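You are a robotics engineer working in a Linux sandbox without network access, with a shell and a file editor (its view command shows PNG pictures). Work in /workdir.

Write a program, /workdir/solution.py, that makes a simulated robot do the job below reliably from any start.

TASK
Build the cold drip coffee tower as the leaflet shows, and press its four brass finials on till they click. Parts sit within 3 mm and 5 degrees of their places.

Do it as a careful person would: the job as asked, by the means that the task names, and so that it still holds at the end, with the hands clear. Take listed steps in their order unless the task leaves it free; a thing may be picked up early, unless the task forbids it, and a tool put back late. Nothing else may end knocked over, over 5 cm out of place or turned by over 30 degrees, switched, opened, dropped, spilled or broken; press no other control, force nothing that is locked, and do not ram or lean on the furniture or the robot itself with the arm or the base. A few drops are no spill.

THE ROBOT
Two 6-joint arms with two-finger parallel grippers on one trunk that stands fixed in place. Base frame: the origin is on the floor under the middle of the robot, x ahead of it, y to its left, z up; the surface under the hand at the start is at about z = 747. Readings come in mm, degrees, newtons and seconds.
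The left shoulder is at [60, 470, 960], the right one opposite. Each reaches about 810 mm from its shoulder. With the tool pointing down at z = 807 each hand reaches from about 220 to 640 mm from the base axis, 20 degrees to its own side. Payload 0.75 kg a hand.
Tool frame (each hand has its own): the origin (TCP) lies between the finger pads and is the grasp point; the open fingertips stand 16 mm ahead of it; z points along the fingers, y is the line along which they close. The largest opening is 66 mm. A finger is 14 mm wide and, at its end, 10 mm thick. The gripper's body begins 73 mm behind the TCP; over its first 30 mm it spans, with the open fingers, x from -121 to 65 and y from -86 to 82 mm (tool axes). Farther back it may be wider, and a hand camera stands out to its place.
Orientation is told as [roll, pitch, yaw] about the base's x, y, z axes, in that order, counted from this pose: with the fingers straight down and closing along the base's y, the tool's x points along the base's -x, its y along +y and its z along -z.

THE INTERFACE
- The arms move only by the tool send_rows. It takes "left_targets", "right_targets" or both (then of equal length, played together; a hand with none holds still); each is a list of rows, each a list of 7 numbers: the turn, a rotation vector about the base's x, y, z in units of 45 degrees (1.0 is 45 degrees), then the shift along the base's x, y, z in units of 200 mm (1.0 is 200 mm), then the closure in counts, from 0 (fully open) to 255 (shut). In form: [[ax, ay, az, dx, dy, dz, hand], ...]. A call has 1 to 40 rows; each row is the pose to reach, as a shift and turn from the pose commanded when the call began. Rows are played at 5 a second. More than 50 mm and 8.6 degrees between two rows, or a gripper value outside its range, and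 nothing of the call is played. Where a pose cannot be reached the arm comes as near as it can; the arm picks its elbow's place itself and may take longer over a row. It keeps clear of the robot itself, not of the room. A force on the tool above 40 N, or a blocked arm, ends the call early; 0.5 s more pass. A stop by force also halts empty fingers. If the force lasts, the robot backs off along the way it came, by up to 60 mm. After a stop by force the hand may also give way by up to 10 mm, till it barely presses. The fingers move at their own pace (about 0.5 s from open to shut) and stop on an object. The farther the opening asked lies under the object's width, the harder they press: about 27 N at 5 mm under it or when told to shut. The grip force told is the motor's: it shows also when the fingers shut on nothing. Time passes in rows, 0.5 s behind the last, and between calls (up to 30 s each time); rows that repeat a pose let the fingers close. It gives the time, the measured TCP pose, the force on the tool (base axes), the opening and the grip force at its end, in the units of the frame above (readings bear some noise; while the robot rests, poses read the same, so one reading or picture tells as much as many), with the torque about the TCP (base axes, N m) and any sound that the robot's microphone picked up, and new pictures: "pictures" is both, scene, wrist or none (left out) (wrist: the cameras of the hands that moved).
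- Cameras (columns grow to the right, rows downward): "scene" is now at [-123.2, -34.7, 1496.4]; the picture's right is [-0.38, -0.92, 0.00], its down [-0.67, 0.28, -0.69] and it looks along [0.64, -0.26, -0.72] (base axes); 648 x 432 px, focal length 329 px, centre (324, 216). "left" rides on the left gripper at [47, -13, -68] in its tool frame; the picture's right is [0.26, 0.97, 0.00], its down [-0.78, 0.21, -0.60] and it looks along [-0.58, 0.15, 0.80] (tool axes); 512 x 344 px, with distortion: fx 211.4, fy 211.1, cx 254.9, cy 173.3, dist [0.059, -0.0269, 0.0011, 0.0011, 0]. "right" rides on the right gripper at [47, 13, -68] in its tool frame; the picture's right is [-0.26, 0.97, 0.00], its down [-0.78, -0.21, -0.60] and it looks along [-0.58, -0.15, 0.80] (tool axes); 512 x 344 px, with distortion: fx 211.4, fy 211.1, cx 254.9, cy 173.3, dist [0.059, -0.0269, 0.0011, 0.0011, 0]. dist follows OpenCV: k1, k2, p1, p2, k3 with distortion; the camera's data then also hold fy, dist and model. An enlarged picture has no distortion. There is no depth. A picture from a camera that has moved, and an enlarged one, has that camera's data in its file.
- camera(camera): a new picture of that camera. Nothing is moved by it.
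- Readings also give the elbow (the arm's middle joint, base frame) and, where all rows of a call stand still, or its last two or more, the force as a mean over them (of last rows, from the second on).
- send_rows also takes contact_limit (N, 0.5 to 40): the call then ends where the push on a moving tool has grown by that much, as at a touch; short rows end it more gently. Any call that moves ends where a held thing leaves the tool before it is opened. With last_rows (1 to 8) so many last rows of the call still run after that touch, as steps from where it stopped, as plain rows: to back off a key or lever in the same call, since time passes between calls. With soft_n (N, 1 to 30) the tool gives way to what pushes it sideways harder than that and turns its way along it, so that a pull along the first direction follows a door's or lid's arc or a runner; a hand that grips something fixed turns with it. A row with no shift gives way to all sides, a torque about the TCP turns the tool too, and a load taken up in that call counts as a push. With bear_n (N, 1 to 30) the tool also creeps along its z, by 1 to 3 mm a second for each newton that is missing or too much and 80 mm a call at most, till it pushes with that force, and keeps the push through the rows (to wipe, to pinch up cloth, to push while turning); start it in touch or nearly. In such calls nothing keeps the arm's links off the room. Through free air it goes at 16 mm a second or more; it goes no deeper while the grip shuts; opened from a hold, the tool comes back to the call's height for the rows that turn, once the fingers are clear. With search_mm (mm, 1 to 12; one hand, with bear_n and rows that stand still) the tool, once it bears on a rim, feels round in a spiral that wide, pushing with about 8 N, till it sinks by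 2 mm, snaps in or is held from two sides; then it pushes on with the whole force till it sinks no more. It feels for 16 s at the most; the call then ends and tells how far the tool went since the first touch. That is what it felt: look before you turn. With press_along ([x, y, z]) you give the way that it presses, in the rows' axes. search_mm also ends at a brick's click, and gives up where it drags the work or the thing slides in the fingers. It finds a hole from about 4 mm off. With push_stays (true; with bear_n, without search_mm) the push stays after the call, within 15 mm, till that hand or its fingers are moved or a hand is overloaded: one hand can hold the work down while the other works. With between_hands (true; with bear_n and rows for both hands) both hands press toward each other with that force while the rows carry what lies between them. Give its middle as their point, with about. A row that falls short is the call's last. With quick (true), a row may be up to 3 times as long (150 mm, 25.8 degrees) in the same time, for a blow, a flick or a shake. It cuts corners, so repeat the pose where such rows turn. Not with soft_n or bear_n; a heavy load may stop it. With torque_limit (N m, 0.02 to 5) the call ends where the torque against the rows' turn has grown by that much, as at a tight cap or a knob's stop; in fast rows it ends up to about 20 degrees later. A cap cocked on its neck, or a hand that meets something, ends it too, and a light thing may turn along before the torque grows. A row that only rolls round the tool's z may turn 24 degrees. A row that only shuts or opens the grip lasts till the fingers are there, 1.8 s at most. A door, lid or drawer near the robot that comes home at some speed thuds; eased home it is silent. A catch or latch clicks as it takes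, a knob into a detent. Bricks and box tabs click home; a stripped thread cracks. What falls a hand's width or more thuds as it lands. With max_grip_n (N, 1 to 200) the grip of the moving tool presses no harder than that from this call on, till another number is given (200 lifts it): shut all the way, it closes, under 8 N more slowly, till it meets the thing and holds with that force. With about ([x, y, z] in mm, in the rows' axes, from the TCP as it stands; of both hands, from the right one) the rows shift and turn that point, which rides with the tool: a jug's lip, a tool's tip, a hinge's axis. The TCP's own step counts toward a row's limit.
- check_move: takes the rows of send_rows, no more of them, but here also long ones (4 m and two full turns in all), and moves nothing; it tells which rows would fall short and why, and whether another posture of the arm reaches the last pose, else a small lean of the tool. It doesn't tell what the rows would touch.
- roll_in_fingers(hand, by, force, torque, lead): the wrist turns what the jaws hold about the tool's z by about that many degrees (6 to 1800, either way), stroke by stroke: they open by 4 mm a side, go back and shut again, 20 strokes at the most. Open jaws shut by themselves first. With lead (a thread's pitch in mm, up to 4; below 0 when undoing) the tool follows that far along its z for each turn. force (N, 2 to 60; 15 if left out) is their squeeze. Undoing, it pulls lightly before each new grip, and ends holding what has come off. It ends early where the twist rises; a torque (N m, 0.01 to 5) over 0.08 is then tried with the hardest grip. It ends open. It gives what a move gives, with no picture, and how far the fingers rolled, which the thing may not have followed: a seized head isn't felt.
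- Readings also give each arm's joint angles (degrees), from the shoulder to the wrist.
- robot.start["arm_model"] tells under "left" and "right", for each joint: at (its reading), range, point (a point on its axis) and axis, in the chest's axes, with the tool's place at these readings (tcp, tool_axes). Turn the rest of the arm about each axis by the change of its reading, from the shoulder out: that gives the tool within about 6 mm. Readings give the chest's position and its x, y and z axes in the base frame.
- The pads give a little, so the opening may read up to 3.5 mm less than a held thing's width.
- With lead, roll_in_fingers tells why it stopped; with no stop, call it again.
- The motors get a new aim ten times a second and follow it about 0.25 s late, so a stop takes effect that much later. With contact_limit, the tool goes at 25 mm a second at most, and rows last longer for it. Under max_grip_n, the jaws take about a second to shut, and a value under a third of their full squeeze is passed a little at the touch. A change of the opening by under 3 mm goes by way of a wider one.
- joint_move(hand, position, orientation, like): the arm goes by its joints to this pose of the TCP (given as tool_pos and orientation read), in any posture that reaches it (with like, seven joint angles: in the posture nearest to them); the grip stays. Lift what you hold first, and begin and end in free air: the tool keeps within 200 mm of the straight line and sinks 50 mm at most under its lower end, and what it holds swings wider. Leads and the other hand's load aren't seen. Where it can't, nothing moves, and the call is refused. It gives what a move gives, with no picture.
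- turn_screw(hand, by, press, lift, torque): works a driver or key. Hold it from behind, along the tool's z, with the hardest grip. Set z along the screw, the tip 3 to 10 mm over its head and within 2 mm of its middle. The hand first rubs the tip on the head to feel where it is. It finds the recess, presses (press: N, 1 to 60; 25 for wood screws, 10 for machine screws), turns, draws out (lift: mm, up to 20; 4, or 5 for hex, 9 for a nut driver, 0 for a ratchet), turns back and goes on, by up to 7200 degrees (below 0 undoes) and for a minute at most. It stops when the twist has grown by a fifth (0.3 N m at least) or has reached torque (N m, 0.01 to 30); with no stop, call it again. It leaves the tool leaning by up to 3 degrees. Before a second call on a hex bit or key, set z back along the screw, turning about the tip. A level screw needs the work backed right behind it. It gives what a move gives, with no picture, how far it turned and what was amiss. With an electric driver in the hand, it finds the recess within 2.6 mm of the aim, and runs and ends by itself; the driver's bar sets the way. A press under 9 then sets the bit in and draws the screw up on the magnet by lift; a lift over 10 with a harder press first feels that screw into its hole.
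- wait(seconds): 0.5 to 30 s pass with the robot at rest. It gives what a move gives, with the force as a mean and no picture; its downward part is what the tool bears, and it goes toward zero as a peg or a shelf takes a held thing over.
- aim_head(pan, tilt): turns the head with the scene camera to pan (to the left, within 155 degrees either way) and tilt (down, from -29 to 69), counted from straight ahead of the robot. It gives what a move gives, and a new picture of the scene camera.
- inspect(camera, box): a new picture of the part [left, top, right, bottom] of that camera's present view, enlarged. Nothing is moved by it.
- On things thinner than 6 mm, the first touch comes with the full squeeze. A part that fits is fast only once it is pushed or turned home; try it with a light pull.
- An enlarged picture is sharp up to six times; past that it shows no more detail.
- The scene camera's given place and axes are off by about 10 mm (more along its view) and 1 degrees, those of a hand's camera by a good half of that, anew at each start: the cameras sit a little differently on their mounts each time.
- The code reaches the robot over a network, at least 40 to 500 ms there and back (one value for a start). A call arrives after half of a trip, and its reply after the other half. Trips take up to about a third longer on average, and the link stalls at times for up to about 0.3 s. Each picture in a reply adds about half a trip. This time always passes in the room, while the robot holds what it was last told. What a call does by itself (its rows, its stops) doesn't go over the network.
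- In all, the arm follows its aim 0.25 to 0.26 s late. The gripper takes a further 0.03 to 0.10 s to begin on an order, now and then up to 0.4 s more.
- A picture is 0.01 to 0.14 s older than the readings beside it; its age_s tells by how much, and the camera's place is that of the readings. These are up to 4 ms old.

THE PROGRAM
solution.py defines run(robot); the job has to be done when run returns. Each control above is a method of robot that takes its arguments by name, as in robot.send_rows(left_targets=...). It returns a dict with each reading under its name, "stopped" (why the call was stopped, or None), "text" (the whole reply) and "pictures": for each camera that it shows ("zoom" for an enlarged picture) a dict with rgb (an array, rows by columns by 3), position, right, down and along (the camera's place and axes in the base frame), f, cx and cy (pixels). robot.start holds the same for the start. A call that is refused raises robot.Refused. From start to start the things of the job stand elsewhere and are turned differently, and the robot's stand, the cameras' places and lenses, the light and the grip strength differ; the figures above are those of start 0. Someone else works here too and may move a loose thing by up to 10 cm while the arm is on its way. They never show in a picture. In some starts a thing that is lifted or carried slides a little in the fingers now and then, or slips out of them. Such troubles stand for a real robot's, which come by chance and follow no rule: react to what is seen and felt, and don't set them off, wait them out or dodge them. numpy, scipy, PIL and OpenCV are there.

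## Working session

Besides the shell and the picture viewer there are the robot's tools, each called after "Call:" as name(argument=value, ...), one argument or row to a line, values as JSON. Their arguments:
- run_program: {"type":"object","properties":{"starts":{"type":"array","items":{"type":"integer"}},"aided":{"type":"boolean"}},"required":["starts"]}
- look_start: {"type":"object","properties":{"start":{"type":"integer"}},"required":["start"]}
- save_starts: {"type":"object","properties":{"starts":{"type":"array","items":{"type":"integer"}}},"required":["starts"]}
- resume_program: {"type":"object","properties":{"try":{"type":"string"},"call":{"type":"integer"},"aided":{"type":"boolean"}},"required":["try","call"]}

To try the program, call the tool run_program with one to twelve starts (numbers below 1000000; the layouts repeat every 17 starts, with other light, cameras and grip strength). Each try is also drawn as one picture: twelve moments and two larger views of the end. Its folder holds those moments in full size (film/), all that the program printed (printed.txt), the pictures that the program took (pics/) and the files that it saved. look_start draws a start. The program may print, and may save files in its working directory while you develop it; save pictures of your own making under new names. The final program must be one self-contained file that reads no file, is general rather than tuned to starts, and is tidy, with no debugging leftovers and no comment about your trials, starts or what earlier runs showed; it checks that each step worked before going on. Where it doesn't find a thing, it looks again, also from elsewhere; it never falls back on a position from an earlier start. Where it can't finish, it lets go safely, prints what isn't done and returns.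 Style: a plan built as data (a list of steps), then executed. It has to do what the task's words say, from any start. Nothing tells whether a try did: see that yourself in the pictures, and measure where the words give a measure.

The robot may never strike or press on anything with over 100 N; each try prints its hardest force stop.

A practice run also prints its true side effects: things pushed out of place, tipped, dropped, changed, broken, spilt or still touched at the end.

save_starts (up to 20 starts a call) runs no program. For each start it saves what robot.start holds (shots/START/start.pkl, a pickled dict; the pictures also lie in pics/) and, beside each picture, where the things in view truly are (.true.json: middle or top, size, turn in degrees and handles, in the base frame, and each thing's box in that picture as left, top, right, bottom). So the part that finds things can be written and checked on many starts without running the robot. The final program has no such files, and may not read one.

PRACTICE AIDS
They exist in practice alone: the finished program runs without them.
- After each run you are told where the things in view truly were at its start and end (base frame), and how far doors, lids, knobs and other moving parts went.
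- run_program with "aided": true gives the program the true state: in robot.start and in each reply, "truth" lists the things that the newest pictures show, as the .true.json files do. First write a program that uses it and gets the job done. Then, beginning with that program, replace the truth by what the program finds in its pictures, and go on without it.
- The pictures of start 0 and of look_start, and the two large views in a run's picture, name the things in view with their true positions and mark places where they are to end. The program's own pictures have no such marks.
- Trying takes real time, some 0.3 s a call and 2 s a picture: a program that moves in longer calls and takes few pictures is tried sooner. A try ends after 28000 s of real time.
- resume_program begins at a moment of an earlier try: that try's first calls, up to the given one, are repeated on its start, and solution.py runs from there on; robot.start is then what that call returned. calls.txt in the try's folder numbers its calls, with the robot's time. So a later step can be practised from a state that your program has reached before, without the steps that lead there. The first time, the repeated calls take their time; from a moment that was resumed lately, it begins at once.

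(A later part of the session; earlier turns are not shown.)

Call:
run_program(
  starts=[170,171,172,173,174,175,176,177,178,179,180,181],
)

```text
start 170: the program ran to its end; ended at 1719 s after 868 calls; force stops 0; side effects: none; picture: runs/034_start170/film.png
truly, at the start (base frame, mm): tower base middle [418.0, -111.0, 765.0], turned 102.0 degrees; long pillar middle [614.0, -304.0, 823.0], turned -90.0 degrees; short pillar middle [562.0, -305.0, 799.0], turned -90.0 degrees; long pillar middle [614.0, -354.0, 823.0], turned -90.0 degrees; short pillar middle [562.0, -355.0, 799.0], turned -90.0 degrees; long pillar middle [614.0, -404.0, 823.0], turned -90.0 degrees; short pillar middle [562.0, -405.0, 799.0], turned -90.0 degrees; long pillar middle [615.0, -454.0, 823.0], turned -90.0 degrees; short pillar middle [563.0, -455.0, 799.0], turned -90.0 degrees; square wooden plate middle [385.0, 72.0, 766.0], turned -88.0 degrees; square wooden plate middle [545.0, 78.0, 766.0], turned -88.0 degrees; small glass carafe middle [298.0, -554.0, 779.0], turned 147.0 degrees; coffee chamber middle [592.0, -178.0, 784.0], turned -43.0 degrees; white filter middle [325.0, -326.0, 770.0], turned 116.0 degrees; blue water jar middle [454.0, -379.0, 819.0], turned -95.0 degrees; wooden jar lid middle [471.0, -534.0, 760.0], turned 165.0 degrees
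truly, at the end (base frame, mm): tower base middle [418.0, -111.0, 765.0], turned 102.0 degrees; long pillar middle [381.0, -168.0, 833.0], turned -58.0 degrees; short pillar middle [382.0, -168.0, 925.0], turned -48.0 degrees; long pillar middle [361.0, -75.0, 833.0], turned -68.0 degrees; short pillar middle [361.0, -74.0, 925.0], turned -88.0 degrees; long pillar middle [475.0, -148.0, 833.0], turned -87.0 degrees; short pillar middle [475.0, -147.0, 925.0], turned -97.0 degrees; long pillar middle [455.0, -54.0, 833.0], turned -77.0 degrees; short pillar middle [455.0, -54.0, 925.0], turned -102.0 degrees; square wooden plate middle [418.0, -111.0, 878.0], turned -168.0 degrees; square wooden plate middle [418.0, -110.0, 954.0], turned -78.0 degrees; small glass carafe middle [417.0, -112.0, 799.0], turned -141.0 degrees; coffee chamber middle [418.0, -111.0, 876.0], turned -22.0 degrees; white filter middle [418.0, -111.0, 884.0], turned 129.0 degrees; blue water jar middle [418.0, -111.0, 973.0], turned -58.0 degrees; wooden jar lid middle [418.0, -111.0, 1025.0], turned 174.0 degrees
Setback: the finial is not where it was.
The tower is built.
calls 868 t 1718.6 cpu 468 MB 184

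start 171: the program ran to its end; ended at 1821 s after 991 calls; force stops 0; side effects: none; picture: runs/034_start171/film.png
truly, at the start (base frame, mm): tower base middle [477.0, 60.0, 765.0], turned -69.0 degrees; long pillar middle [647.0, -108.0, 823.0], turned -93.0 degrees; short pillar middle [595.0, -105.0, 799.0], turned -93.0 degrees; long pillar middle [644.0, -158.0, 823.0], turned -93.0 degrees; short pillar middle [592.0, -155.0, 799.0], turned -93.0 degrees; long pillar middle [642.0, -208.0, 823.0], turned -93.0 degrees; short pillar middle [590.0, -205.0, 799.0], turned -93.0 degrees; long pillar middle [639.0, -258.0, 823.0], turned -93.0 degrees; short pillar middle [587.0, -255.0, 799.0], turned -93.0 degrees; square wooden plate middle [480.0, 244.0, 766.0], turned -83.0 degrees; square wooden plate middle [639.0, 263.0, 766.0], turned -83.0 degrees; small glass carafe middle [506.0, -397.0, 779.0], turned -173.0 degrees; coffee chamber middle [719.0, -269.0, 784.0], turned -86.0 degrees; white filter middle [360.0, -86.0, 770.0], turned -2.0 degrees; blue water jar middle [463.0, -193.0, 819.0], turned -105.0 degrees; wooden jar lid middle [642.0, -365.0, 760.0], turned -180.0 degrees
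truly, at the end (base frame, mm): tower base middle [477.0, 60.0, 765.0], turned -69.0 degrees; long pillar middle [450.0, -2.0, 833.0], turned -69.0 degrees; short pillar middle [451.0, -2.0, 925.0], turned -100.0 degrees; long pillar middle [415.0, 88.0, 833.0], turned -69.0 degrees; short pillar middle [415.0, 88.0, 925.0], turned -128.0 degrees; short pillar middle [505.0, 122.0, 925.0], turned -129.0 degrees; square wooden plate middle [478.0, 60.0, 878.0], turned -69.0 degrees; square wooden plate middle [478.0, 61.0, 954.0], turned -69.0 degrees; small glass carafe middle [478.0, 60.0, 799.0], turned -60.0 degrees; coffee chamber middle [477.0, 61.0, 876.0], turned -63.0 degrees; white filter middle [477.0, 60.0, 884.0], turned 1.0 degrees; blue water jar middle [477.0, 60.0, 973.0], turned -18.0 degrees; wooden jar lid middle [478.0, 60.0, 1025.0], turned 162.0 degrees; drip needle middle [478.0, 60.0, 1001.0], turned -83.0 degrees; brass finial middle [415.0, 88.0, 969.0], turned 2.0 degrees; brass finial middle [451.0, -2.0, 969.0], turned 142.0 degrees
TEST DROP carafe [ 517. -390.  810.]
Setback: test drop.
The carafe has slipped out.
TEST DROP plate [638. 274. 828.]
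Setback: test drop.
The plate has slipped out.
TEST DROP needle [ 455. -246.  806.]
Setback: test drop.
The needle has slipped out.
The tower is built.
calls 991 t 1821.1 cpu 444 MB 184

start 172: the program ran to its end; ended at 1651 s after 840 calls; force stops 0; side effects: none; picture: runs/034_start172/film.png
truly, at the start (base frame, mm): tower base middle [436.0, -54.0, 765.0], turned 14.0 degrees; long pillar middle [729.0, -184.0, 823.0], turned -108.0 degrees; short pillar middle [680.0, -168.0, 799.0], turned -108.0 degrees; long pillar middle [713.0, -232.0, 823.0], turned -108.0 degrees; short pillar middle [664.0, -216.0, 799.0], turned -108.0 degrees; long pillar middle [698.0, -279.0, 823.0], turned -108.0 degrees; short pillar middle [648.0, -263.0, 799.0], turned -108.0 degrees; long pillar middle [682.0, -327.0, 823.0], turned -108.0 degrees; short pillar middle [633.0, -310.0, 799.0], turned -108.0 degrees; square wooden plate middle [385.0, 179.0, 766.0], turned -86.0 degrees; square wooden plate middle [545.0, 191.0, 766.0], turned -86.0 degrees; small glass carafe middle [447.0, -457.0, 779.0], turned -152.0 degrees; coffee chamber middle [582.0, 13.0, 784.0], turned -157.0 degrees; white filter middle [358.0, -225.0, 770.0], turned 14.0 degrees; blue water jar middle [479.0, -307.0, 819.0], turned -100.0 degrees; wooden jar lid middle [369.0, -341.0, 760.0], turned -71.0 degrees
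truly, at the end (base frame, mm): tower base middle [436.0, -54.0, 765.0], turned 14.0 degrees; long pillar middle [401.0, -112.0, 833.0], turned -15.0 degrees; short pillar middle [401.0, -112.0, 925.0], turned -87.0 degrees; long pillar middle [378.0, -19.0, 833.0], turned -65.0 degrees; short pillar middle [378.0, -20.0, 925.0], turned -76.0 degrees; long pillar middle [494.0, -89.0, 833.0], turned -75.0 degrees; short pillar middle [494.0, -90.0, 925.0], turned -87.0 degrees; long pillar middle [471.0, 4.0, 833.0], turned -66.0 degrees; short pillar middle [471.0, 3.0, 925.0], turned -76.0 degrees; square wooden plate middle [436.0, -54.0, 954.0], turned -166.0 degrees; square wooden plate middle [435.0, -54.0, 878.0], turned -166.0 degrees; small glass carafe middle [436.0, -53.0, 799.0], turned -128.0 degrees; coffee chamber middle [436.0, -54.0, 876.0], turned -142.0 degrees; white filter middle [436.0, -54.0, 884.0], turned 27.0 degrees; blue water jar middle [436.0, -54.0, 973.0], turned -76.0 degrees; wooden jar lid middle [436.0, -54.0, 1025.0], turned -77.0 degrees
The tower is built.
calls 840 t 1650.4 cpu 388 MB 184

start 173: the program ran to its end; ended at 2058 s after 914 calls; force stops 0; side effects: none; picture: runs/034_start173/film.png
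truly, at the start (base frame, mm): tower base middle [430.0, -30.0, 765.0], turned -90.0 degrees; long pillar middle [743.0, -104.0, 823.0], turned -94.0 degrees; short pillar middle [692.0, -101.0, 799.0], turned -94.0 degrees; long pillar middle [740.0, -154.0, 823.0], turned -94.0 degrees; short pillar middle [688.0, -151.0, 799.0], turned -94.0 degrees; long pillar middle [737.0, -204.0, 823.0], turned -94.0 degrees; short pillar middle [685.0, -201.0, 799.0], turned -94.0 degrees; long pillar middle [734.0, -254.0, 823.0], turned -94.0 degrees; short pillar middle [682.0, -250.0, 799.0], turned -94.0 degrees; square wooden plate middle [373.0, 247.0, 766.0], turned -98.0 degrees; square wooden plate middle [532.0, 226.0, 766.0], turned -98.0 degrees; small glass carafe middle [350.0, -341.0, 779.0], turned -127.0 degrees; coffee chamber middle [302.0, 24.0, 784.0], turned -117.0 degrees; white filter middle [487.0, 105.0, 770.0], turned -2.0 degrees; blue water jar middle [511.0, -306.0, 819.0], turned -72.0 degrees; wooden jar lid middle [383.0, -174.0, 760.0], turned -93.0 degrees
truly, at the end (base frame, mm): tower base middle [430.0, -30.0, 765.0], turned -90.0 degrees; long pillar middle [382.0, -78.0, 833.0], turned -73.0 degrees; short pillar middle [383.0, -78.0, 925.0], turned -144.0 degrees; long pillar middle [479.0, -78.0, 833.0], turned -11.0 degrees; short pillar middle [479.0, -77.0, 925.0], turned -94.0 degrees; long pillar middle [382.0, 18.0, 833.0], turned -120.0 degrees; short pillar middle [382.0, 19.0, 925.0], turned -70.0 degrees; long pillar middle [478.0, 18.0, 833.0], turned -71.0 degrees; short pillar middle [479.0, 18.0, 925.0], turned -60.0 degrees; square wooden plate middle [431.0, -29.0, 954.0], turned -180.0 degrees; square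 wooden plate middle [430.0, -30.0, 878.0], turned 180.0 degrees; small glass carafe middle [431.0, -30.0, 799.0], turned -129.0 degrees; coffee chamber middle [431.0, -29.0, 876.0], turned -98.0 degrees; white filter middle [430.0, -29.0, 884.0], turned -12.0 degrees; blue water jar middle [430.0, -29.0, 973.0], turned -44.0 degrees; wooden jar lid middle [431.0, -29.0, 1025.0], turned -65.0 degrees
TEST DROP carafe [ 350. -343.  810.]
Setback: test drop.
The carafe has slipped out.
TEST DROP plate [536. 223. 820.]
Setback: test drop.
The plate has slipped out.
TEST DROP finial [539.  73. 811.]
Setback: test drop.
The finial has slipped out.
The tower is built.
calls 914 t 2057.5 cpu 440 MB 184

start 174: the program ran to its end; ended at 1557 s after 849 calls; force stops 0; side effects: none; picture: runs/034_start174/film.png
truly, at the start (base frame, mm): tower base middle [488.0, 68.0, 765.0], turned -146.0 degrees; long pillar middle [664.0, -86.0, 823.0], turned -90.0 degrees; short pillar middle [612.0, -86.0, 799.0], turned -90.0 degrees; long pillar middle [664.0, -136.0, 823.0], turned -90.0 degrees; short pillar middle [612.0, -136.0, 799.0], turned -90.0 degrees; long pillar middle [664.0, -186.0, 823.0], turned -90.0 degrees; short pillar middle [612.0, -186.0, 799.0], turned -90.0 degrees; long pillar middle [664.0, -236.0, 823.0], turned -90.0 degrees; short pillar middle [612.0, -236.0, 799.0], turned -90.0 degrees; square wooden plate middle [367.0, 279.0, 766.0], turned -97.0 degrees; square wooden plate middle [526.0, 260.0, 766.0], turned -97.0 degrees; small glass carafe middle [353.0, -375.0, 779.0], turned -70.0 degrees; coffee chamber middle [611.0, -332.0, 784.0], turned 135.0 degrees; white filter middle [536.0, -102.0, 770.0], turned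 108.0 degrees; blue water jar middle [417.0, -235.0, 819.0], turned -86.0 degrees; wooden jar lid middle [316.0, -86.0, 760.0], turned -27.0 degrees
truly, at the end (base frame, mm): tower base middle [488.0, 68.0, 765.0], turned -146.0 degrees; long pillar middle [501.0, 135.0, 833.0], turned -46.0 degrees; short pillar middle [476.0, 2.0, 925.0], turned -77.0 degrees; long pillar middle [476.0, 2.0, 833.0], turned -77.0 degrees; short pillar middle [421.0, 81.0, 925.0], turned -65.0 degrees; long pillar middle [421.0, 81.0, 833.0], turned -55.0 degrees; long pillar middle [555.0, 56.0, 833.0], turned -77.0 degrees; short pillar middle [501.0, 135.0, 925.0], turned -126.0 degrees; square wooden plate middle [488.0, 68.0, 878.0], turned -146.0 degrees; square wooden plate middle [488.0, 69.0, 954.0], turned -145.0 degrees; small glass carafe middle [488.0, 69.0, 799.0], turned -96.0 degrees; coffee chamber middle [488.0, 69.0, 876.0], turned 159.0 degrees; white filter middle [487.0, 68.0, 884.0], turned 92.0 degrees; blue water jar middle [487.0, 69.0, 973.0], turned -56.0 degrees; wooden jar lid middle [488.0, 69.0, 1025.0], turned 21.0 degrees; drip needle middle [488.0, 69.0, 1001.0], turned -67.0 degrees
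Setback: the filter lies badly in the fingers.
Setback: the filter lies badly in the fingers.
The tower is built.
calls 849 t 1556.8 cpu 373 MB 184

start 175: the program ran to its end; ended at 821 s after 371 calls; force stops 0; side effects: none; picture: runs/034_start175/film.png
truly, at the start (base frame, mm): tower base middle [424.0, 62.0, 765.0], turned 36.0 degrees; long pillar middle [635.0, -50.0, 823.0], turned -85.0 degrees; short pillar middle [583.0, -55.0, 799.0], turned -85.0 degrees; long pillar middle [639.0, -100.0, 823.0], turned -85.0 degrees; short pillar middle [588.0, -105.0, 799.0], turned -85.0 degrees; long pillar middle [644.0, -150.0, 823.0], turned -85.0 degrees; short pillar middle [592.0, -154.0, 799.0], turned -85.0 degrees; long pillar middle [649.0, -200.0, 823.0], turned -85.0 degrees; short pillar middle [597.0, -204.0, 799.0], turned -85.0 degrees; square wooden plate middle [408.0, 306.0, 766.0], turned -89.0 degrees; square wooden plate middle [568.0, 310.0, 766.0], turned -89.0 degrees; small glass carafe middle [311.0, -323.0, 779.0], turned 59.0 degrees; coffee chamber middle [555.0, -319.0, 784.0], turned -176.0 degrees; white filter middle [347.0, -242.0, 770.0], turned -97.0 degrees; blue water jar middle [444.0, -206.0, 819.0], turned -95.0 degrees; wooden jar lid middle [316.0, -139.0, 760.0], turned -97.0 degrees
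truly, at the end (base frame, mm): tower base middle [424.0, 62.0, 765.0], turned 36.0 degrees; long pillar middle [414.0, -4.0, 833.0], turned -85.0 degrees; short pillar middle [582.0, -56.0, 799.0], turned -85.0 degrees; long pillar middle [357.0, 73.0, 833.0], turned -55.0 degrees; short pillar middle [586.0, -106.0, 799.0], turned -85.0 degrees; long pillar middle [491.0, 52.0, 833.0], turned -63.0 degrees; short pillar middle [590.0, -156.0, 799.0], turned -85.0 degrees; long pillar middle [434.0, 130.0, 833.0], turned -54.0 degrees; short pillar middle [595.0, -206.0, 799.0], turned -85.0 degrees; square wooden plate middle [408.0, 306.0, 766.0], turned -89.0 degrees; square wooden plate middle [424.0, 62.0, 878.0], turned -144.0 degrees; small glass carafe middle [424.0, 64.0, 799.0], turned 146.0 degrees; coffee chamber middle [424.0, 61.0, 876.0], turned -130.0 degrees; white filter middle [503.0, -276.0, 759.0], turned -166.0 degrees; blue water jar middle [444.0, -206.0, 819.0], turned -95.0 degrees; wooden jar lid middle [316.0, -139.0, 760.0], turned -97.0 degrees
TEST DROP filter [ 395. -270.  837.]
Setback: test drop.
The filter has slipped out.
Setback: no way was found to grasp the filter.
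Setback: no way was found to grasp the filter.
Setback: no way was found to grasp the filter.
Setback: no way was found to grasp the filter.
Setback: no way was found to grasp the filter.
Setback: no way was found to grasp the filter.
Setback: no way was found to grasp the filter.
Setback: no way was found to grasp the filter.
Setback: no way was found to grasp the filter.
Giving up, as there were too many setbacks. Not done: filter, short pillars, upper plate, finials, water jar, lid, needle.
calls 371 t 820.6 cpu 332 MB 184

start 176: the program ran to its end; ended at 1952 s after 899 calls; force stops 0; side effects: none; picture: runs/034_start176/film.png
truly, at the start (base frame, mm): tower base middle [459.0, 74.0, 765.0], turned -180.0 degrees; long pillar middle [657.0, -126.0, 823.0], turned -84.0 degrees; short pillar middle [605.0, -132.0, 799.0], turned -84.0 degrees; long pillar middle [663.0, -176.0, 823.0], turned -84.0 degrees; short pillar middle [611.0, -182.0, 799.0], turned -84.0 degrees; long pillar middle [668.0, -226.0, 823.0], turned -84.0 degrees; short pillar middle [617.0, -231.0, 799.0], turned -84.0 degrees; long pillar middle [674.0, -275.0, 823.0], turned -84.0 degrees; short pillar middle [622.0, -281.0, 799.0], turned -84.0 degrees; square wooden plate middle [440.0, 244.0, 766.0], turned -92.0 degrees; square wooden plate middle [600.0, 239.0, 766.0], turned -92.0 degrees; small glass carafe middle [400.0, -289.0, 779.0], turned 25.0 degrees; coffee chamber middle [305.0, -197.0, 784.0], turned 58.0 degrees; white filter middle [461.0, -404.0, 770.0], turned -95.0 degrees; blue water jar middle [509.0, -276.0, 819.0], turned -92.0 degrees; wooden jar lid middle [384.0, -441.0, 760.0], turned -4.0 degrees
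truly, at the end (base frame, mm): tower base middle [459.0, 74.0, 765.0], turned -180.0 degrees; long pillar middle [411.0, 26.0, 833.0], turned -60.0 degrees; short pillar middle [411.0, 122.0, 925.0], turned 10.0 degrees; short pillar middle [412.0, 26.0, 925.0], turned -29.0 degrees; long pillar middle [411.0, 122.0, 833.0], turned -40.0 degrees; short pillar middle [508.0, 27.0, 925.0], turned -130.0 degrees; square wooden plate middle [459.0, 74.0, 954.0], turned -90.0 degrees; square wooden plate middle [459.0, 75.0, 878.0], turned -90.0 degrees; small glass carafe middle [460.0, 75.0, 799.0], turned 24.0 degrees; coffee chamber middle [459.0, 75.0, 876.0], turned -10.0 degrees; white filter middle [458.0, 75.0, 884.0], turned -55.0 degrees; blue water jar middle [458.0, 75.0, 973.0], turned -1.0 degrees; wooden jar lid middle [459.0, 75.0, 1025.0], turned 45.0 degrees; drip needle middle [458.0, 75.0, 1001.0], turned -59.0 degrees; brass finial middle [411.0, 122.0, 969.0], turned 26.0 degrees; brass finial middle [508.0, 27.0, 969.0], turned 161.0 degrees
Setback: the chamber is not where it was.
The tower is built.
calls 899 t 1951.3 cpu 411 MB 184

start 177: the program ran to its end; ended at 1850 s after 927 calls; force stops 0; side effects: none; picture: runs/034_start177/film.png
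truly, at the start (base frame, mm): tower base middle [431.0, -8.0, 765.0], turned 76.0 degrees; long pillar middle [635.0, -195.0, 823.0], turned -90.0 degrees; short pillar middle [583.0, -195.0, 799.0], turned -90.0 degrees; long pillar middle [635.0, -245.0, 823.0], turned -90.0 degrees; short pillar middle [583.0, -245.0, 799.0], turned -90.0 degrees; long pillar middle [635.0, -295.0, 823.0], turned -90.0 degrees; short pillar middle [583.0, -295.0, 799.0], turned -90.0 degrees; long pillar middle [635.0, -345.0, 823.0], turned -90.0 degrees; short pillar middle [583.0, -345.0, 799.0], turned -90.0 degrees; square wooden plate middle [408.0, 184.0, 766.0], turned -87.0 degrees; square wooden plate middle [568.0, 192.0, 766.0], turned -87.0 degrees; small glass carafe middle [380.0, -236.0, 779.0], turned 120.0 degrees; coffee chamber middle [465.0, -416.0, 784.0], turned 12.0 degrees; white filter middle [625.0, -64.0, 770.0], turned -2.0 degrees; blue water jar middle [505.0, -296.0, 819.0], turned -90.0 degrees; wooden jar lid middle [590.0, 15.0, 760.0], turned 91.0 degrees
truly, at the end (base frame, mm): tower base middle [431.0, -8.0, 765.0], turned 76.0 degrees; long pillar middle [373.0, -42.0, 833.0], turned -66.0 degrees; short pillar middle [489.0, 28.0, 925.0], turned -6.0 degrees; long pillar middle [466.0, -66.0, 833.0], turned -84.0 degrees; short pillar middle [466.0, -65.0, 925.0], turned -4.0 degrees; long pillar middle [396.0, 51.0, 833.0], turned -73.0 degrees; short pillar middle [372.0, -42.0, 925.0], turned -45.0 degrees; long pillar middle [489.0, 27.0, 833.0], turned -64.0 degrees; short pillar middle [396.0, 51.0, 925.0], turned -124.0 degrees; square wooden plate middle [430.0, -7.0, 954.0], turned -14.0 degrees; square wooden plate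 middle [430.0, -7.0, 878.0], turned -104.0 degrees; small glass carafe middle [431.0, -7.0, 799.0], turned 106.0 degrees; coffee chamber middle [431.0, -6.0, 876.0], turned 46.0 degrees; white filter middle [430.0, -5.0, 884.0], turned 1.0 degrees; blue water jar middle [431.0, -7.0, 973.0], turned -65.0 degrees; wooden jar lid middle [432.0, -6.0, 1025.0], turned 78.0 degrees
TEST DROP plate [566. 191. 819.]
Setback: test drop.
The plate has slipped out.
TEST DROP chamber [ 460. -418.  808.]
Setback: test drop.
The chamber has slipped out.
TEST DROP filter [621. -66. 808.]
Setback: test drop.
The filter has slipped out.
TEST DROP finial [574. 299. 803.]
Setback: test drop.
The finial has slipped out.
The tower is built.
calls 927 t 1849.6 cpu 499 MB 184

start 178: the program ran to its end; ended at 1788 s after 959 calls; force stops 0; side effects: none; picture: runs/034_start178/film.png
truly, at the start (base frame, mm): tower base middle [444.0, 68.0, 765.0], turned -166.0 degrees; long pillar middle [646.0, -176.0, 823.0], turned -89.0 degrees; short pillar middle [594.0, -177.0, 799.0], turned -89.0 degrees; long pillar middle [647.0, -226.0, 823.0], turned -89.0 degrees; short pillar middle [595.0, -227.0, 799.0], turned -89.0 degrees; long pillar middle [648.0, -276.0, 823.0], turned -89.0 degrees; short pillar middle [596.0, -277.0, 799.0], turned -89.0 degrees; long pillar middle [649.0, -326.0, 823.0], turned -89.0 degrees; short pillar middle [597.0, -327.0, 799.0], turned -89.0 degrees; square wooden plate middle [452.0, 250.0, 766.0], turned -91.0 degrees; square wooden plate middle [612.0, 246.0, 766.0], turned -91.0 degrees; small glass carafe middle [390.0, -196.0, 779.0], turned -57.0 degrees; coffee chamber middle [638.0, -59.0, 784.0], turned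 135.0 degrees; white filter middle [400.0, -85.0, 770.0], turned 111.0 degrees; blue water jar middle [503.0, -198.0, 819.0], turned -91.0 degrees; wooden jar lid middle [430.0, -421.0, 760.0], turned 19.0 degrees
truly, at the end (base frame, mm): tower base middle [444.0, 68.0, 765.0], turned -166.0 degrees; short pillar middle [409.0, 10.0, 925.0], turned -115.0 degrees; long pillar middle [409.0, 10.0, 833.0], turned -55.0 degrees; short pillar middle [386.0, 104.0, 925.0], turned -126.0 degrees; long pillar middle [386.0, 103.0, 833.0], turned -45.0 degrees; short pillar middle [503.0, 34.0, 925.0], turned -126.0 degrees; square wooden plate middle [444.0, 68.0, 954.0], turned -76.0 degrees; square wooden plate middle [445.0, 69.0, 878.0], turned -166.0 degrees; small glass carafe middle [445.0, 69.0, 799.0], turned 27.0 degrees; coffee chamber middle [444.0, 69.0, 876.0], turned 149.0 degrees; white filter middle [444.0, 68.0, 884.0], turned 155.0 degrees; blue water jar middle [444.0, 67.0, 973.0], turned 2.0 degrees; wooden jar lid middle [444.0, 67.0, 1025.0], turned 73.0 degrees; drip needle middle [444.0, 67.0, 1001.0], turned -57.0 degrees; brass finial middle [479.0, 126.0, 969.0], turned -18.0 degrees; brass finial middle [386.0, 104.0, 969.0], turned -66.0 degrees
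Setback: the left arm was stopped: stopped in row 8 (left hand): the held thing left the tool; the commanded pose is now the measured one.
The plate has slipped out.
Setback: the plate is not where it was.
Setback: the left arm was stopped: stopped in row 9 (left hand): the held thing left the tool; the commanded pose is now the measured one.
The finial has slipped out.
The tower is built.
calls 959 t 1787.8 cpu 452 MB 184

start 179: the program ran to its end; ended at 1919 s after 1006 calls; force stops 0; side effects: none; picture: runs/034_start179/film.png
truly, at the start (base frame, mm): tower base middle [432.0, 21.0, 765.0], turned -92.0 degrees; long pillar middle [588.0, -139.0, 823.0], turned -69.0 degrees; short pillar middle [539.0, -158.0, 799.0], turned -69.0 degrees; long pillar middle [606.0, -186.0, 823.0], turned -69.0 degrees; short pillar middle [557.0, -205.0, 799.0], turned -69.0 degrees; long pillar middle [623.0, -233.0, 823.0], turned -69.0 degrees; short pillar middle [575.0, -251.0, 799.0], turned -69.0 degrees; long pillar middle [641.0, -280.0, 823.0], turned -69.0 degrees; short pillar middle [593.0, -298.0, 799.0], turned -69.0 degrees; square wooden plate middle [438.0, 208.0, 766.0], turned -89.0 degrees; square wooden plate middle [598.0, 210.0, 766.0], turned -89.0 degrees; small glass carafe middle [392.0, -363.0, 779.0], turned 25.0 degrees; coffee chamber middle [559.0, -20.0, 784.0], turned -15.0 degrees; white filter middle [343.0, -180.0, 770.0], turned -147.0 degrees; blue water jar middle [451.0, -221.0, 819.0], turned -88.0 degrees; wooden jar lid middle [297.0, 157.0, 760.0], turned 43.0 degrees
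truly, at the end (base frame, mm): tower base middle [432.0, 21.0, 765.0], turned -92.0 degrees; long pillar middle [383.0, -26.0, 833.0], turned -53.0 degrees; short pillar middle [383.0, -26.0, 925.0], turned -31.0 degrees; long pillar middle [386.0, 70.0, 833.0], turned -42.0 degrees; short pillar middle [386.0, 70.0, 925.0], turned -104.0 degrees; square wooden plate middle [432.0, 21.0, 878.0], turned -92.0 degrees; square wooden plate middle [433.0, 21.0, 954.0], turned -92.0 degrees; small glass carafe middle [432.0, 21.0, 799.0], turned 93.0 degrees; coffee chamber middle [432.0, 21.0, 876.0], turned -66.0 degrees; white filter middle [433.0, 21.0, 884.0], turned -122.0 degrees; blue water jar middle [432.0, 21.0, 973.0], turned -52.0 degrees; wooden jar lid middle [433.0, 21.0, 1025.0], turned 106.0 degrees; drip needle middle [433.0, 21.0, 1001.0], turned -60.0 degrees; brass finial middle [479.0, -29.0, 969.0], turned -61.0 degrees; brass finial middle [383.0, -26.0, 969.0], turned -121.0 degrees; brass finial middle [386.0, 70.0, 969.0], turned -75.0 degrees
TEST DROP plate [609. 203. 973.]
Setback: test drop.
The plate has slipped out.
TEST DROP short pillar [ 578. -257.  819.]
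Setback: test drop.
The short pillar has slipped out.
Setback: the plate is not where it was.
TEST DROP finial [434. 306. 805.]
Setback: test drop.
The finial has slipped out.
TEST DROP finial [587. 316. 810.]
Setback: test drop.
The finial has slipped out.
TEST DROP finial [505. 300. 949.]
Setback: test drop.
The finial has slipped out.
TEST DROP needle [ 456. -289.  810.]
Setback: test drop.
The needle has slipped out.
The tower is built.
calls 1006 t 1919.0 cpu 536 MB 184

start 180: the program ran to its end; ended at 1555 s after 828 calls; force stops 0; side effects: none; picture: runs/034_start180/film.png
truly, at the start (base frame, mm): tower base middle [444.0, -13.0, 765.0], turned 0.0 degrees; long pillar middle [708.0, -103.0, 823.0], turned -124.0 degrees; short pillar middle [665.0, -74.0, 799.0], turned -124.0 degrees; long pillar middle [680.0, -144.0, 823.0], turned -124.0 degrees; short pillar middle [637.0, -115.0, 799.0], turned -124.0 degrees; long pillar middle [652.0, -185.0, 823.0], turned -124.0 degrees; short pillar middle [609.0, -156.0, 799.0], turned -124.0 degrees; long pillar middle [624.0, -227.0, 823.0], turned -124.0 degrees; short pillar middle [581.0, -198.0, 799.0], turned -124.0 degrees; square wooden plate middle [392.0, 227.0, 766.0], turned -91.0 degrees; square wooden plate middle [552.0, 224.0, 766.0], turned -91.0 degrees; small glass carafe middle [327.0, -254.0, 779.0], turned -11.0 degrees; coffee chamber middle [531.0, -371.0, 784.0], turned 122.0 degrees; white filter middle [400.0, -395.0, 770.0], turned -45.0 degrees; blue water jar middle [453.0, -238.0, 819.0], turned -87.0 degrees; wooden jar lid middle [325.0, -137.0, 760.0], turned 92.0 degrees
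truly, at the end (base frame, mm): tower base middle [444.0, -13.0, 765.0], turned 0.0 degrees; long pillar middle [397.0, -61.0, 833.0], turned -169.0 degrees; short pillar middle [398.0, -61.0, 925.0], turned -121.0 degrees; long pillar middle [396.0, 35.0, 833.0], turned -89.0 degrees; short pillar middle [397.0, 35.0, 925.0], turned -119.0 degrees; square wooden plate middle [445.0, -12.0, 954.0], turned -180.0 degrees; square wooden plate middle [444.0, -13.0, 878.0], turned -179.0 degrees; small glass carafe middle [445.0, -13.0, 799.0], turned 49.0 degrees; coffee chamber middle [444.0, -12.0, 876.0], turned 152.0 degrees; white filter middle [444.0, -13.0, 884.0], turned 24.0 degrees; blue water jar middle [445.0, -12.0, 973.0], turned -51.0 degrees; wooden jar lid middle [445.0, -11.0, 1025.0], turned 60.0 degrees; drip needle middle [445.0, -11.0, 1001.0], turned -79.0 degrees; brass finial middle [493.0, 36.0, 969.0], turned -170.0 degrees; brass finial middle [397.0, 35.0, 969.0], turned -120.0 degrees; brass finial middle [398.0, -61.0, 969.0], turned -111.0 degrees
Setback: the lid is not where it was.
The tower is built.
calls 828 t 1555.3 cpu 397 MB 184

start 181: the program ran to its end; ended at 697 s after 315 calls; force stops 0; side effects: none; picture: runs/034_start181/film.png
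truly, at the start (base frame, mm): tower base middle [474.0, 4.0, 765.0], turned -105.0 degrees; long pillar middle [606.0, -140.0, 823.0], turned -90.0 degrees; short pillar middle [554.0, -140.0, 799.0], turned -90.0 degrees; long pillar middle [606.0, -190.0, 823.0], turned -90.0 degrees; short pillar middle [554.0, -190.0, 799.0], turned -90.0 degrees; long pillar middle [606.0, -240.0, 823.0], turned -90.0 degrees; short pillar middle [554.0, -240.0, 799.0], turned -90.0 degrees; long pillar middle [606.0, -290.0, 823.0], turned -90.0 degrees; short pillar middle [554.0, -290.0, 799.0], turned -90.0 degrees; square wooden plate middle [394.0, 259.0, 766.0], turned -103.0 degrees; square wooden plate middle [550.0, 223.0, 766.0], turned -103.0 degrees; small glass carafe middle [421.0, -426.0, 779.0], turned 6.0 degrees; coffee chamber middle [700.0, -171.0, 784.0], turned -93.0 degrees; white filter middle [335.0, -115.0, 770.0], turned -124.0 degrees; blue water jar middle [460.0, -246.0, 819.0], turned -91.0 degrees; wooden jar lid middle [655.0, -387.0, 760.0], turned -10.0 degrees
truly, at the end (base frame, mm): tower base middle [474.0, 4.0, 765.0], turned -105.0 degrees; long pillar middle [416.0, -30.0, 833.0], turned -66.0 degrees; short pillar middle [552.0, -140.0, 799.0], turned -90.0 degrees; long pillar middle [509.0, -55.0, 833.0], turned -84.0 degrees; short pillar middle [552.0, -190.0, 799.0], turned -90.0 degrees; long pillar middle [440.0, 63.0, 833.0], turned -54.0 degrees; short pillar middle [552.0, -240.0, 799.0], turned -90.0 degrees; long pillar middle [533.0, 39.0, 833.0], turned -75.0 degrees; short pillar middle [553.0, -290.0, 799.0], turned -90.0 degrees; square wooden plate middle [394.0, 259.0, 766.0], turned -103.0 degrees; square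 wooden plate middle [475.0, 5.0, 878.0], turned -105.0 degrees; small glass carafe middle [475.0, 5.0, 799.0], turned 12.0 degrees; coffee chamber middle [765.0, -176.0, 773.0], turned -94.0 degrees; white filter middle [335.0, -115.0, 770.0], turned -124.0 degrees; blue water jar middle [460.0, -246.0, 819.0], turned -91.0 degrees; wooden jar lid middle [655.0, -387.0, 760.0], turned -10.0 degrees
Setback: the chamber is not where it was.
Setback: no way was found to grasp the chamber.
Setback: no way was found to grasp the chamber.
Setback: no way was found to grasp the chamber.
Setback: no way was found to grasp the chamber.
Setback: no way was found to grasp the chamber.
Setback: no way was found to grasp the chamber.
Setback: no way was found to grasp the chamber.
Setback: no way was found to grasp the chamber.
Setback: no way was found to grasp the chamber.
Giving up, as there were too many setbacks. Not done: coffee chamber, filter, short pillars, upper plate, finials, water jar, lid, needle.
calls 315 t 696.8 cpu 208 MB 184
```

```bash
cd /workdir; grep -A60 -m1 ">> bring coffee" runs/034_start181/log.txt | cut -c1-220; cat /tmp/mp.py
```

```text
>> bring coffee chamber (cpu 182)
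#275 t599 send l x16 p[283.7 225.8 993.8] F[ 4.7 -7.4  2.3] g57.7 0.0  
#276 t601 send l x3 p[284.6 225.7 994.2] F[ 5.4 -5.7  2.3] g66.1 0.0  
>> pick chamber right tilt 41 h 60 jaw 60 cost 2.5 at [ 703.1 -175.2  747.2] (cpu 183)
#277 t602 send r x3 p[ 283.2 -224.2 1006.9] F[0.5 2.9 2.6] g59.9 0.0  
#278 t607 send r x20 p[ 699.6 -176.   868. ] F[-16.6  -7.5   0.2] g59.9 0.1  
  [279] right f211: chamb 0.02/0.0/0.0
  [280] right f211: chamb 0.07/0.0/0.0
!! Setback in pick the chamber is not where it was
!! Setback in bring the chamber is not where it was
#281 t611 wait  
#282 t612 join l x0 p[284.  226.7 993.4] F[ 0.7 -1.9 -0.4] g66.1 0.0  
#283 t613 join r x0 p[ 700.2 -176.6  868.3] F[ 2.9  1.6 -1.4] g59.9 0.1  
>> find_again chamber (cpu 184)
#284 t617 send l x15 p[ 230.1  498.9 1030.4] F[ 1.4 -1.4 -5.5] g66.1 0.0  
#285 t623 send r x25 p[ 230.8 -497.7 1030.5] F[ 7.6 -0.5  2.6] g59.9 0.1  
  guesses [286] scene 0.50[ 715. -177.  775.]L90 0.48[ 804. -184.  765.]L78 0.44[ 719. -178.  765.]L78 0.38[ 810. -190.  775.]L90 0.21[ 742. -179.  747.]L0 (cpu 197)
>> pin_down [ 752.1 -180.3  775. ]
#288 t642 send r x19 p[ 567.3 -259.7 1035.9] F[-8.4 -5.1 -3.6] g59.9 0.2  
  [289] right f211: rack 0.74/1.2/0.1 short 0.64/0.5/0.1 short 0.59/0.7/0.4
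  guesses [287] scene 0.50[ 711. -176.  775.]L90 0.46[ 804. -184.  765.]L78 0.44[ 720. -174.  765.]L78 0.37[ 810. -189.  775.]L90 0.21[ 742. -179.  747.]L0 (cpu 200)
  guesses [290] right 0.48[ 713. -171.  775.]L90 0.45[ 805. -184.  765.]L78 0.37[ 718. -173.  765.]L78 0.34[ 812. -186.  775.]L90 0.14[ 740. -181.  747.]L0 (cpu 202)
    joint 0.49 [ 711. -176.  775.]L90
    joint 0.46 [ 804. -184.  765.]L78
    joint 0.40 [ 720. -174.  765.]L78
    joint 0.37 [ 810. -189.  775.]L90
    joint 0.48 [ 713. -171.  775.]L90
    joint 0.46 [ 805. -184.  765.]L78
    joint 0.41 [ 718. -173.  765.]L78
    joint 0.35 [ 812. -186.  775.]L90
  [290] right f839: chamb 0.42/14.1/4.2
  == pinned True [ 717. -174.  773.]L93
>> bring coffee chamber (cpu 203)
>> in_the_way chamber (cpu 203)
>> set_aside chamber (cpu 204)
!! Setback in set_aside no way was found to grasp the chamber
!! Setback in bring no way was found to grasp the chamber
#291 t652 wait  
#292 t653 join l x0 p[ 231.2  500.  1034.5] F[ 1.9  1.1 -0.5] g66.1 0.1  
#293 t654 join r x0 p[ 567.9 -259.9 1036. ] F[0.2 0.9 0.5] g59.9 0.0  
>> bring coffee chamber (cpu 204)
>> in_the_way chamber (cpu 204)
>> set_aside chamber (cpu 204)
!! Setback in set_aside no way was found to grasp the chamber
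!! Setback in bring no way was found to grasp the chamber
#294 t658 wait  
#295 t659 join l x0 p[ 231.1  500.1 1034.9] F[ 1.9 -0.6 -1.4] g66.1 0.0  
#296 t660 join r x0 p[ 568.4 -259.8 1037.5] F[-10.2  -4.4  -6.7] g59.9 0.0  
>> bring coffee chamber (cpu 204)
>> in_the_way chamber (cpu 204)
>> set_aside chamber (cpu 205)
!! Setback in set_aside no way was found to grasp the chamber
!! Setback in bring no way was found to grasp the chamber
#297 t663 wait  
#298 t664 join l x0 p[ 231.3  500.2 1035.5] F[ 1.2 -1.3 -1.6] g66.1 0.1  
#299 t665 join r x0 p[ 568.7 -259.4 1038.9] F[-1.3 -0.1 -1.5] g59.9 0.1  
>> bring coffee chamber (cpu 205)
>> in_the_way chamber (cpu 205)
>> set_aside chamber (cpu 205)
!! Setback in set_aside no way was found to grasp the chamber
!! Setback in bring no way was found to grasp the chamber
import sys,glob,cv2,numpy as np
d=sys.argv[1]; W=int(sys.argv[2]); ims=[]
for n in sys.argv[3:]:
    f=(glob.glob(f'/workdir/runs/{d}/film/{n[1:]}_*') if n[0]=='f' else glob.glob(f'/workdir/runs/{d}/pics/{int(n):03d}_*.png'))[0]
    im=cv2.resize(cv2.imread(f),(W,W*2//3),interpolation=cv2.INTER_AREA); cv2.putText(im,f.split('/')[-1][:-4],(4,16),0,.55,(0,255,255),2); ims.append(im)
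c=max(1,1320//W)
while len(ims)%c: ims.append(ims[0]*0)
cv2.imwrite('/workdir/pics/ov.jpg',np.vstack([np.hstack(ims[i:i+c]) for i in range(0,len(ims),c)]),[1,90])
```

View /workdir/runs/034_start181/film.png

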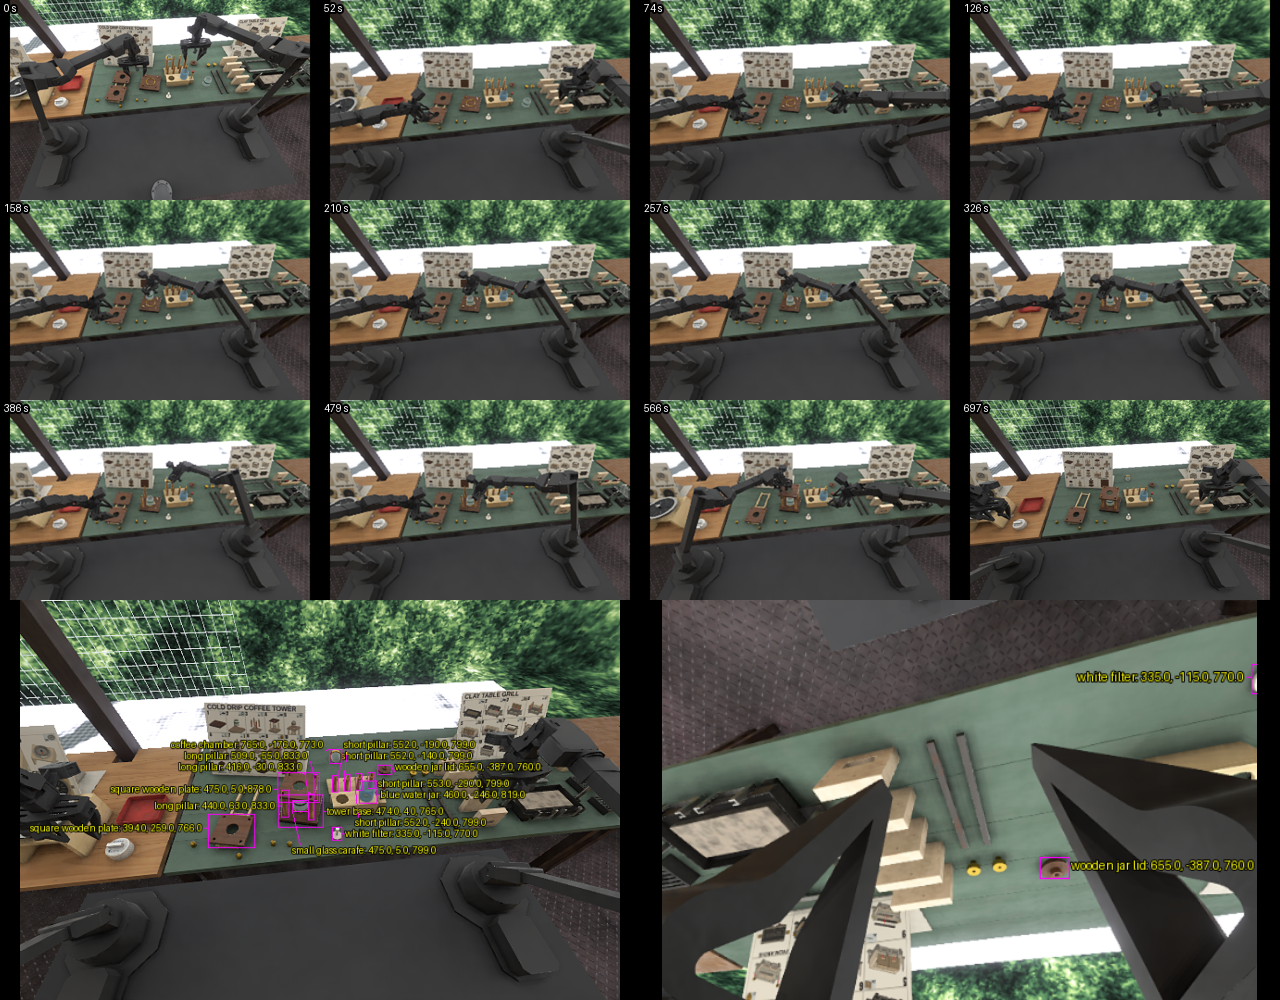

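```bash
cd /workdir; ls runs/034_start181/pics | tail -14; n=$(ls runs/034_start181/pics/*.png | tail -5 | xargs -n1 basename | cut -c1-3); python3 /tmp/mp.py 034_start181 440 $n
```

```text
308_left.json
308_left.png
314_right.json
314_right.png
315_right.json
315_right.png
321_zoom.json
321_zoom.png
322_zoom.json
322_zoom.png
325_right.json
325_right.png
326_zoom.json
326_zoom.png
```

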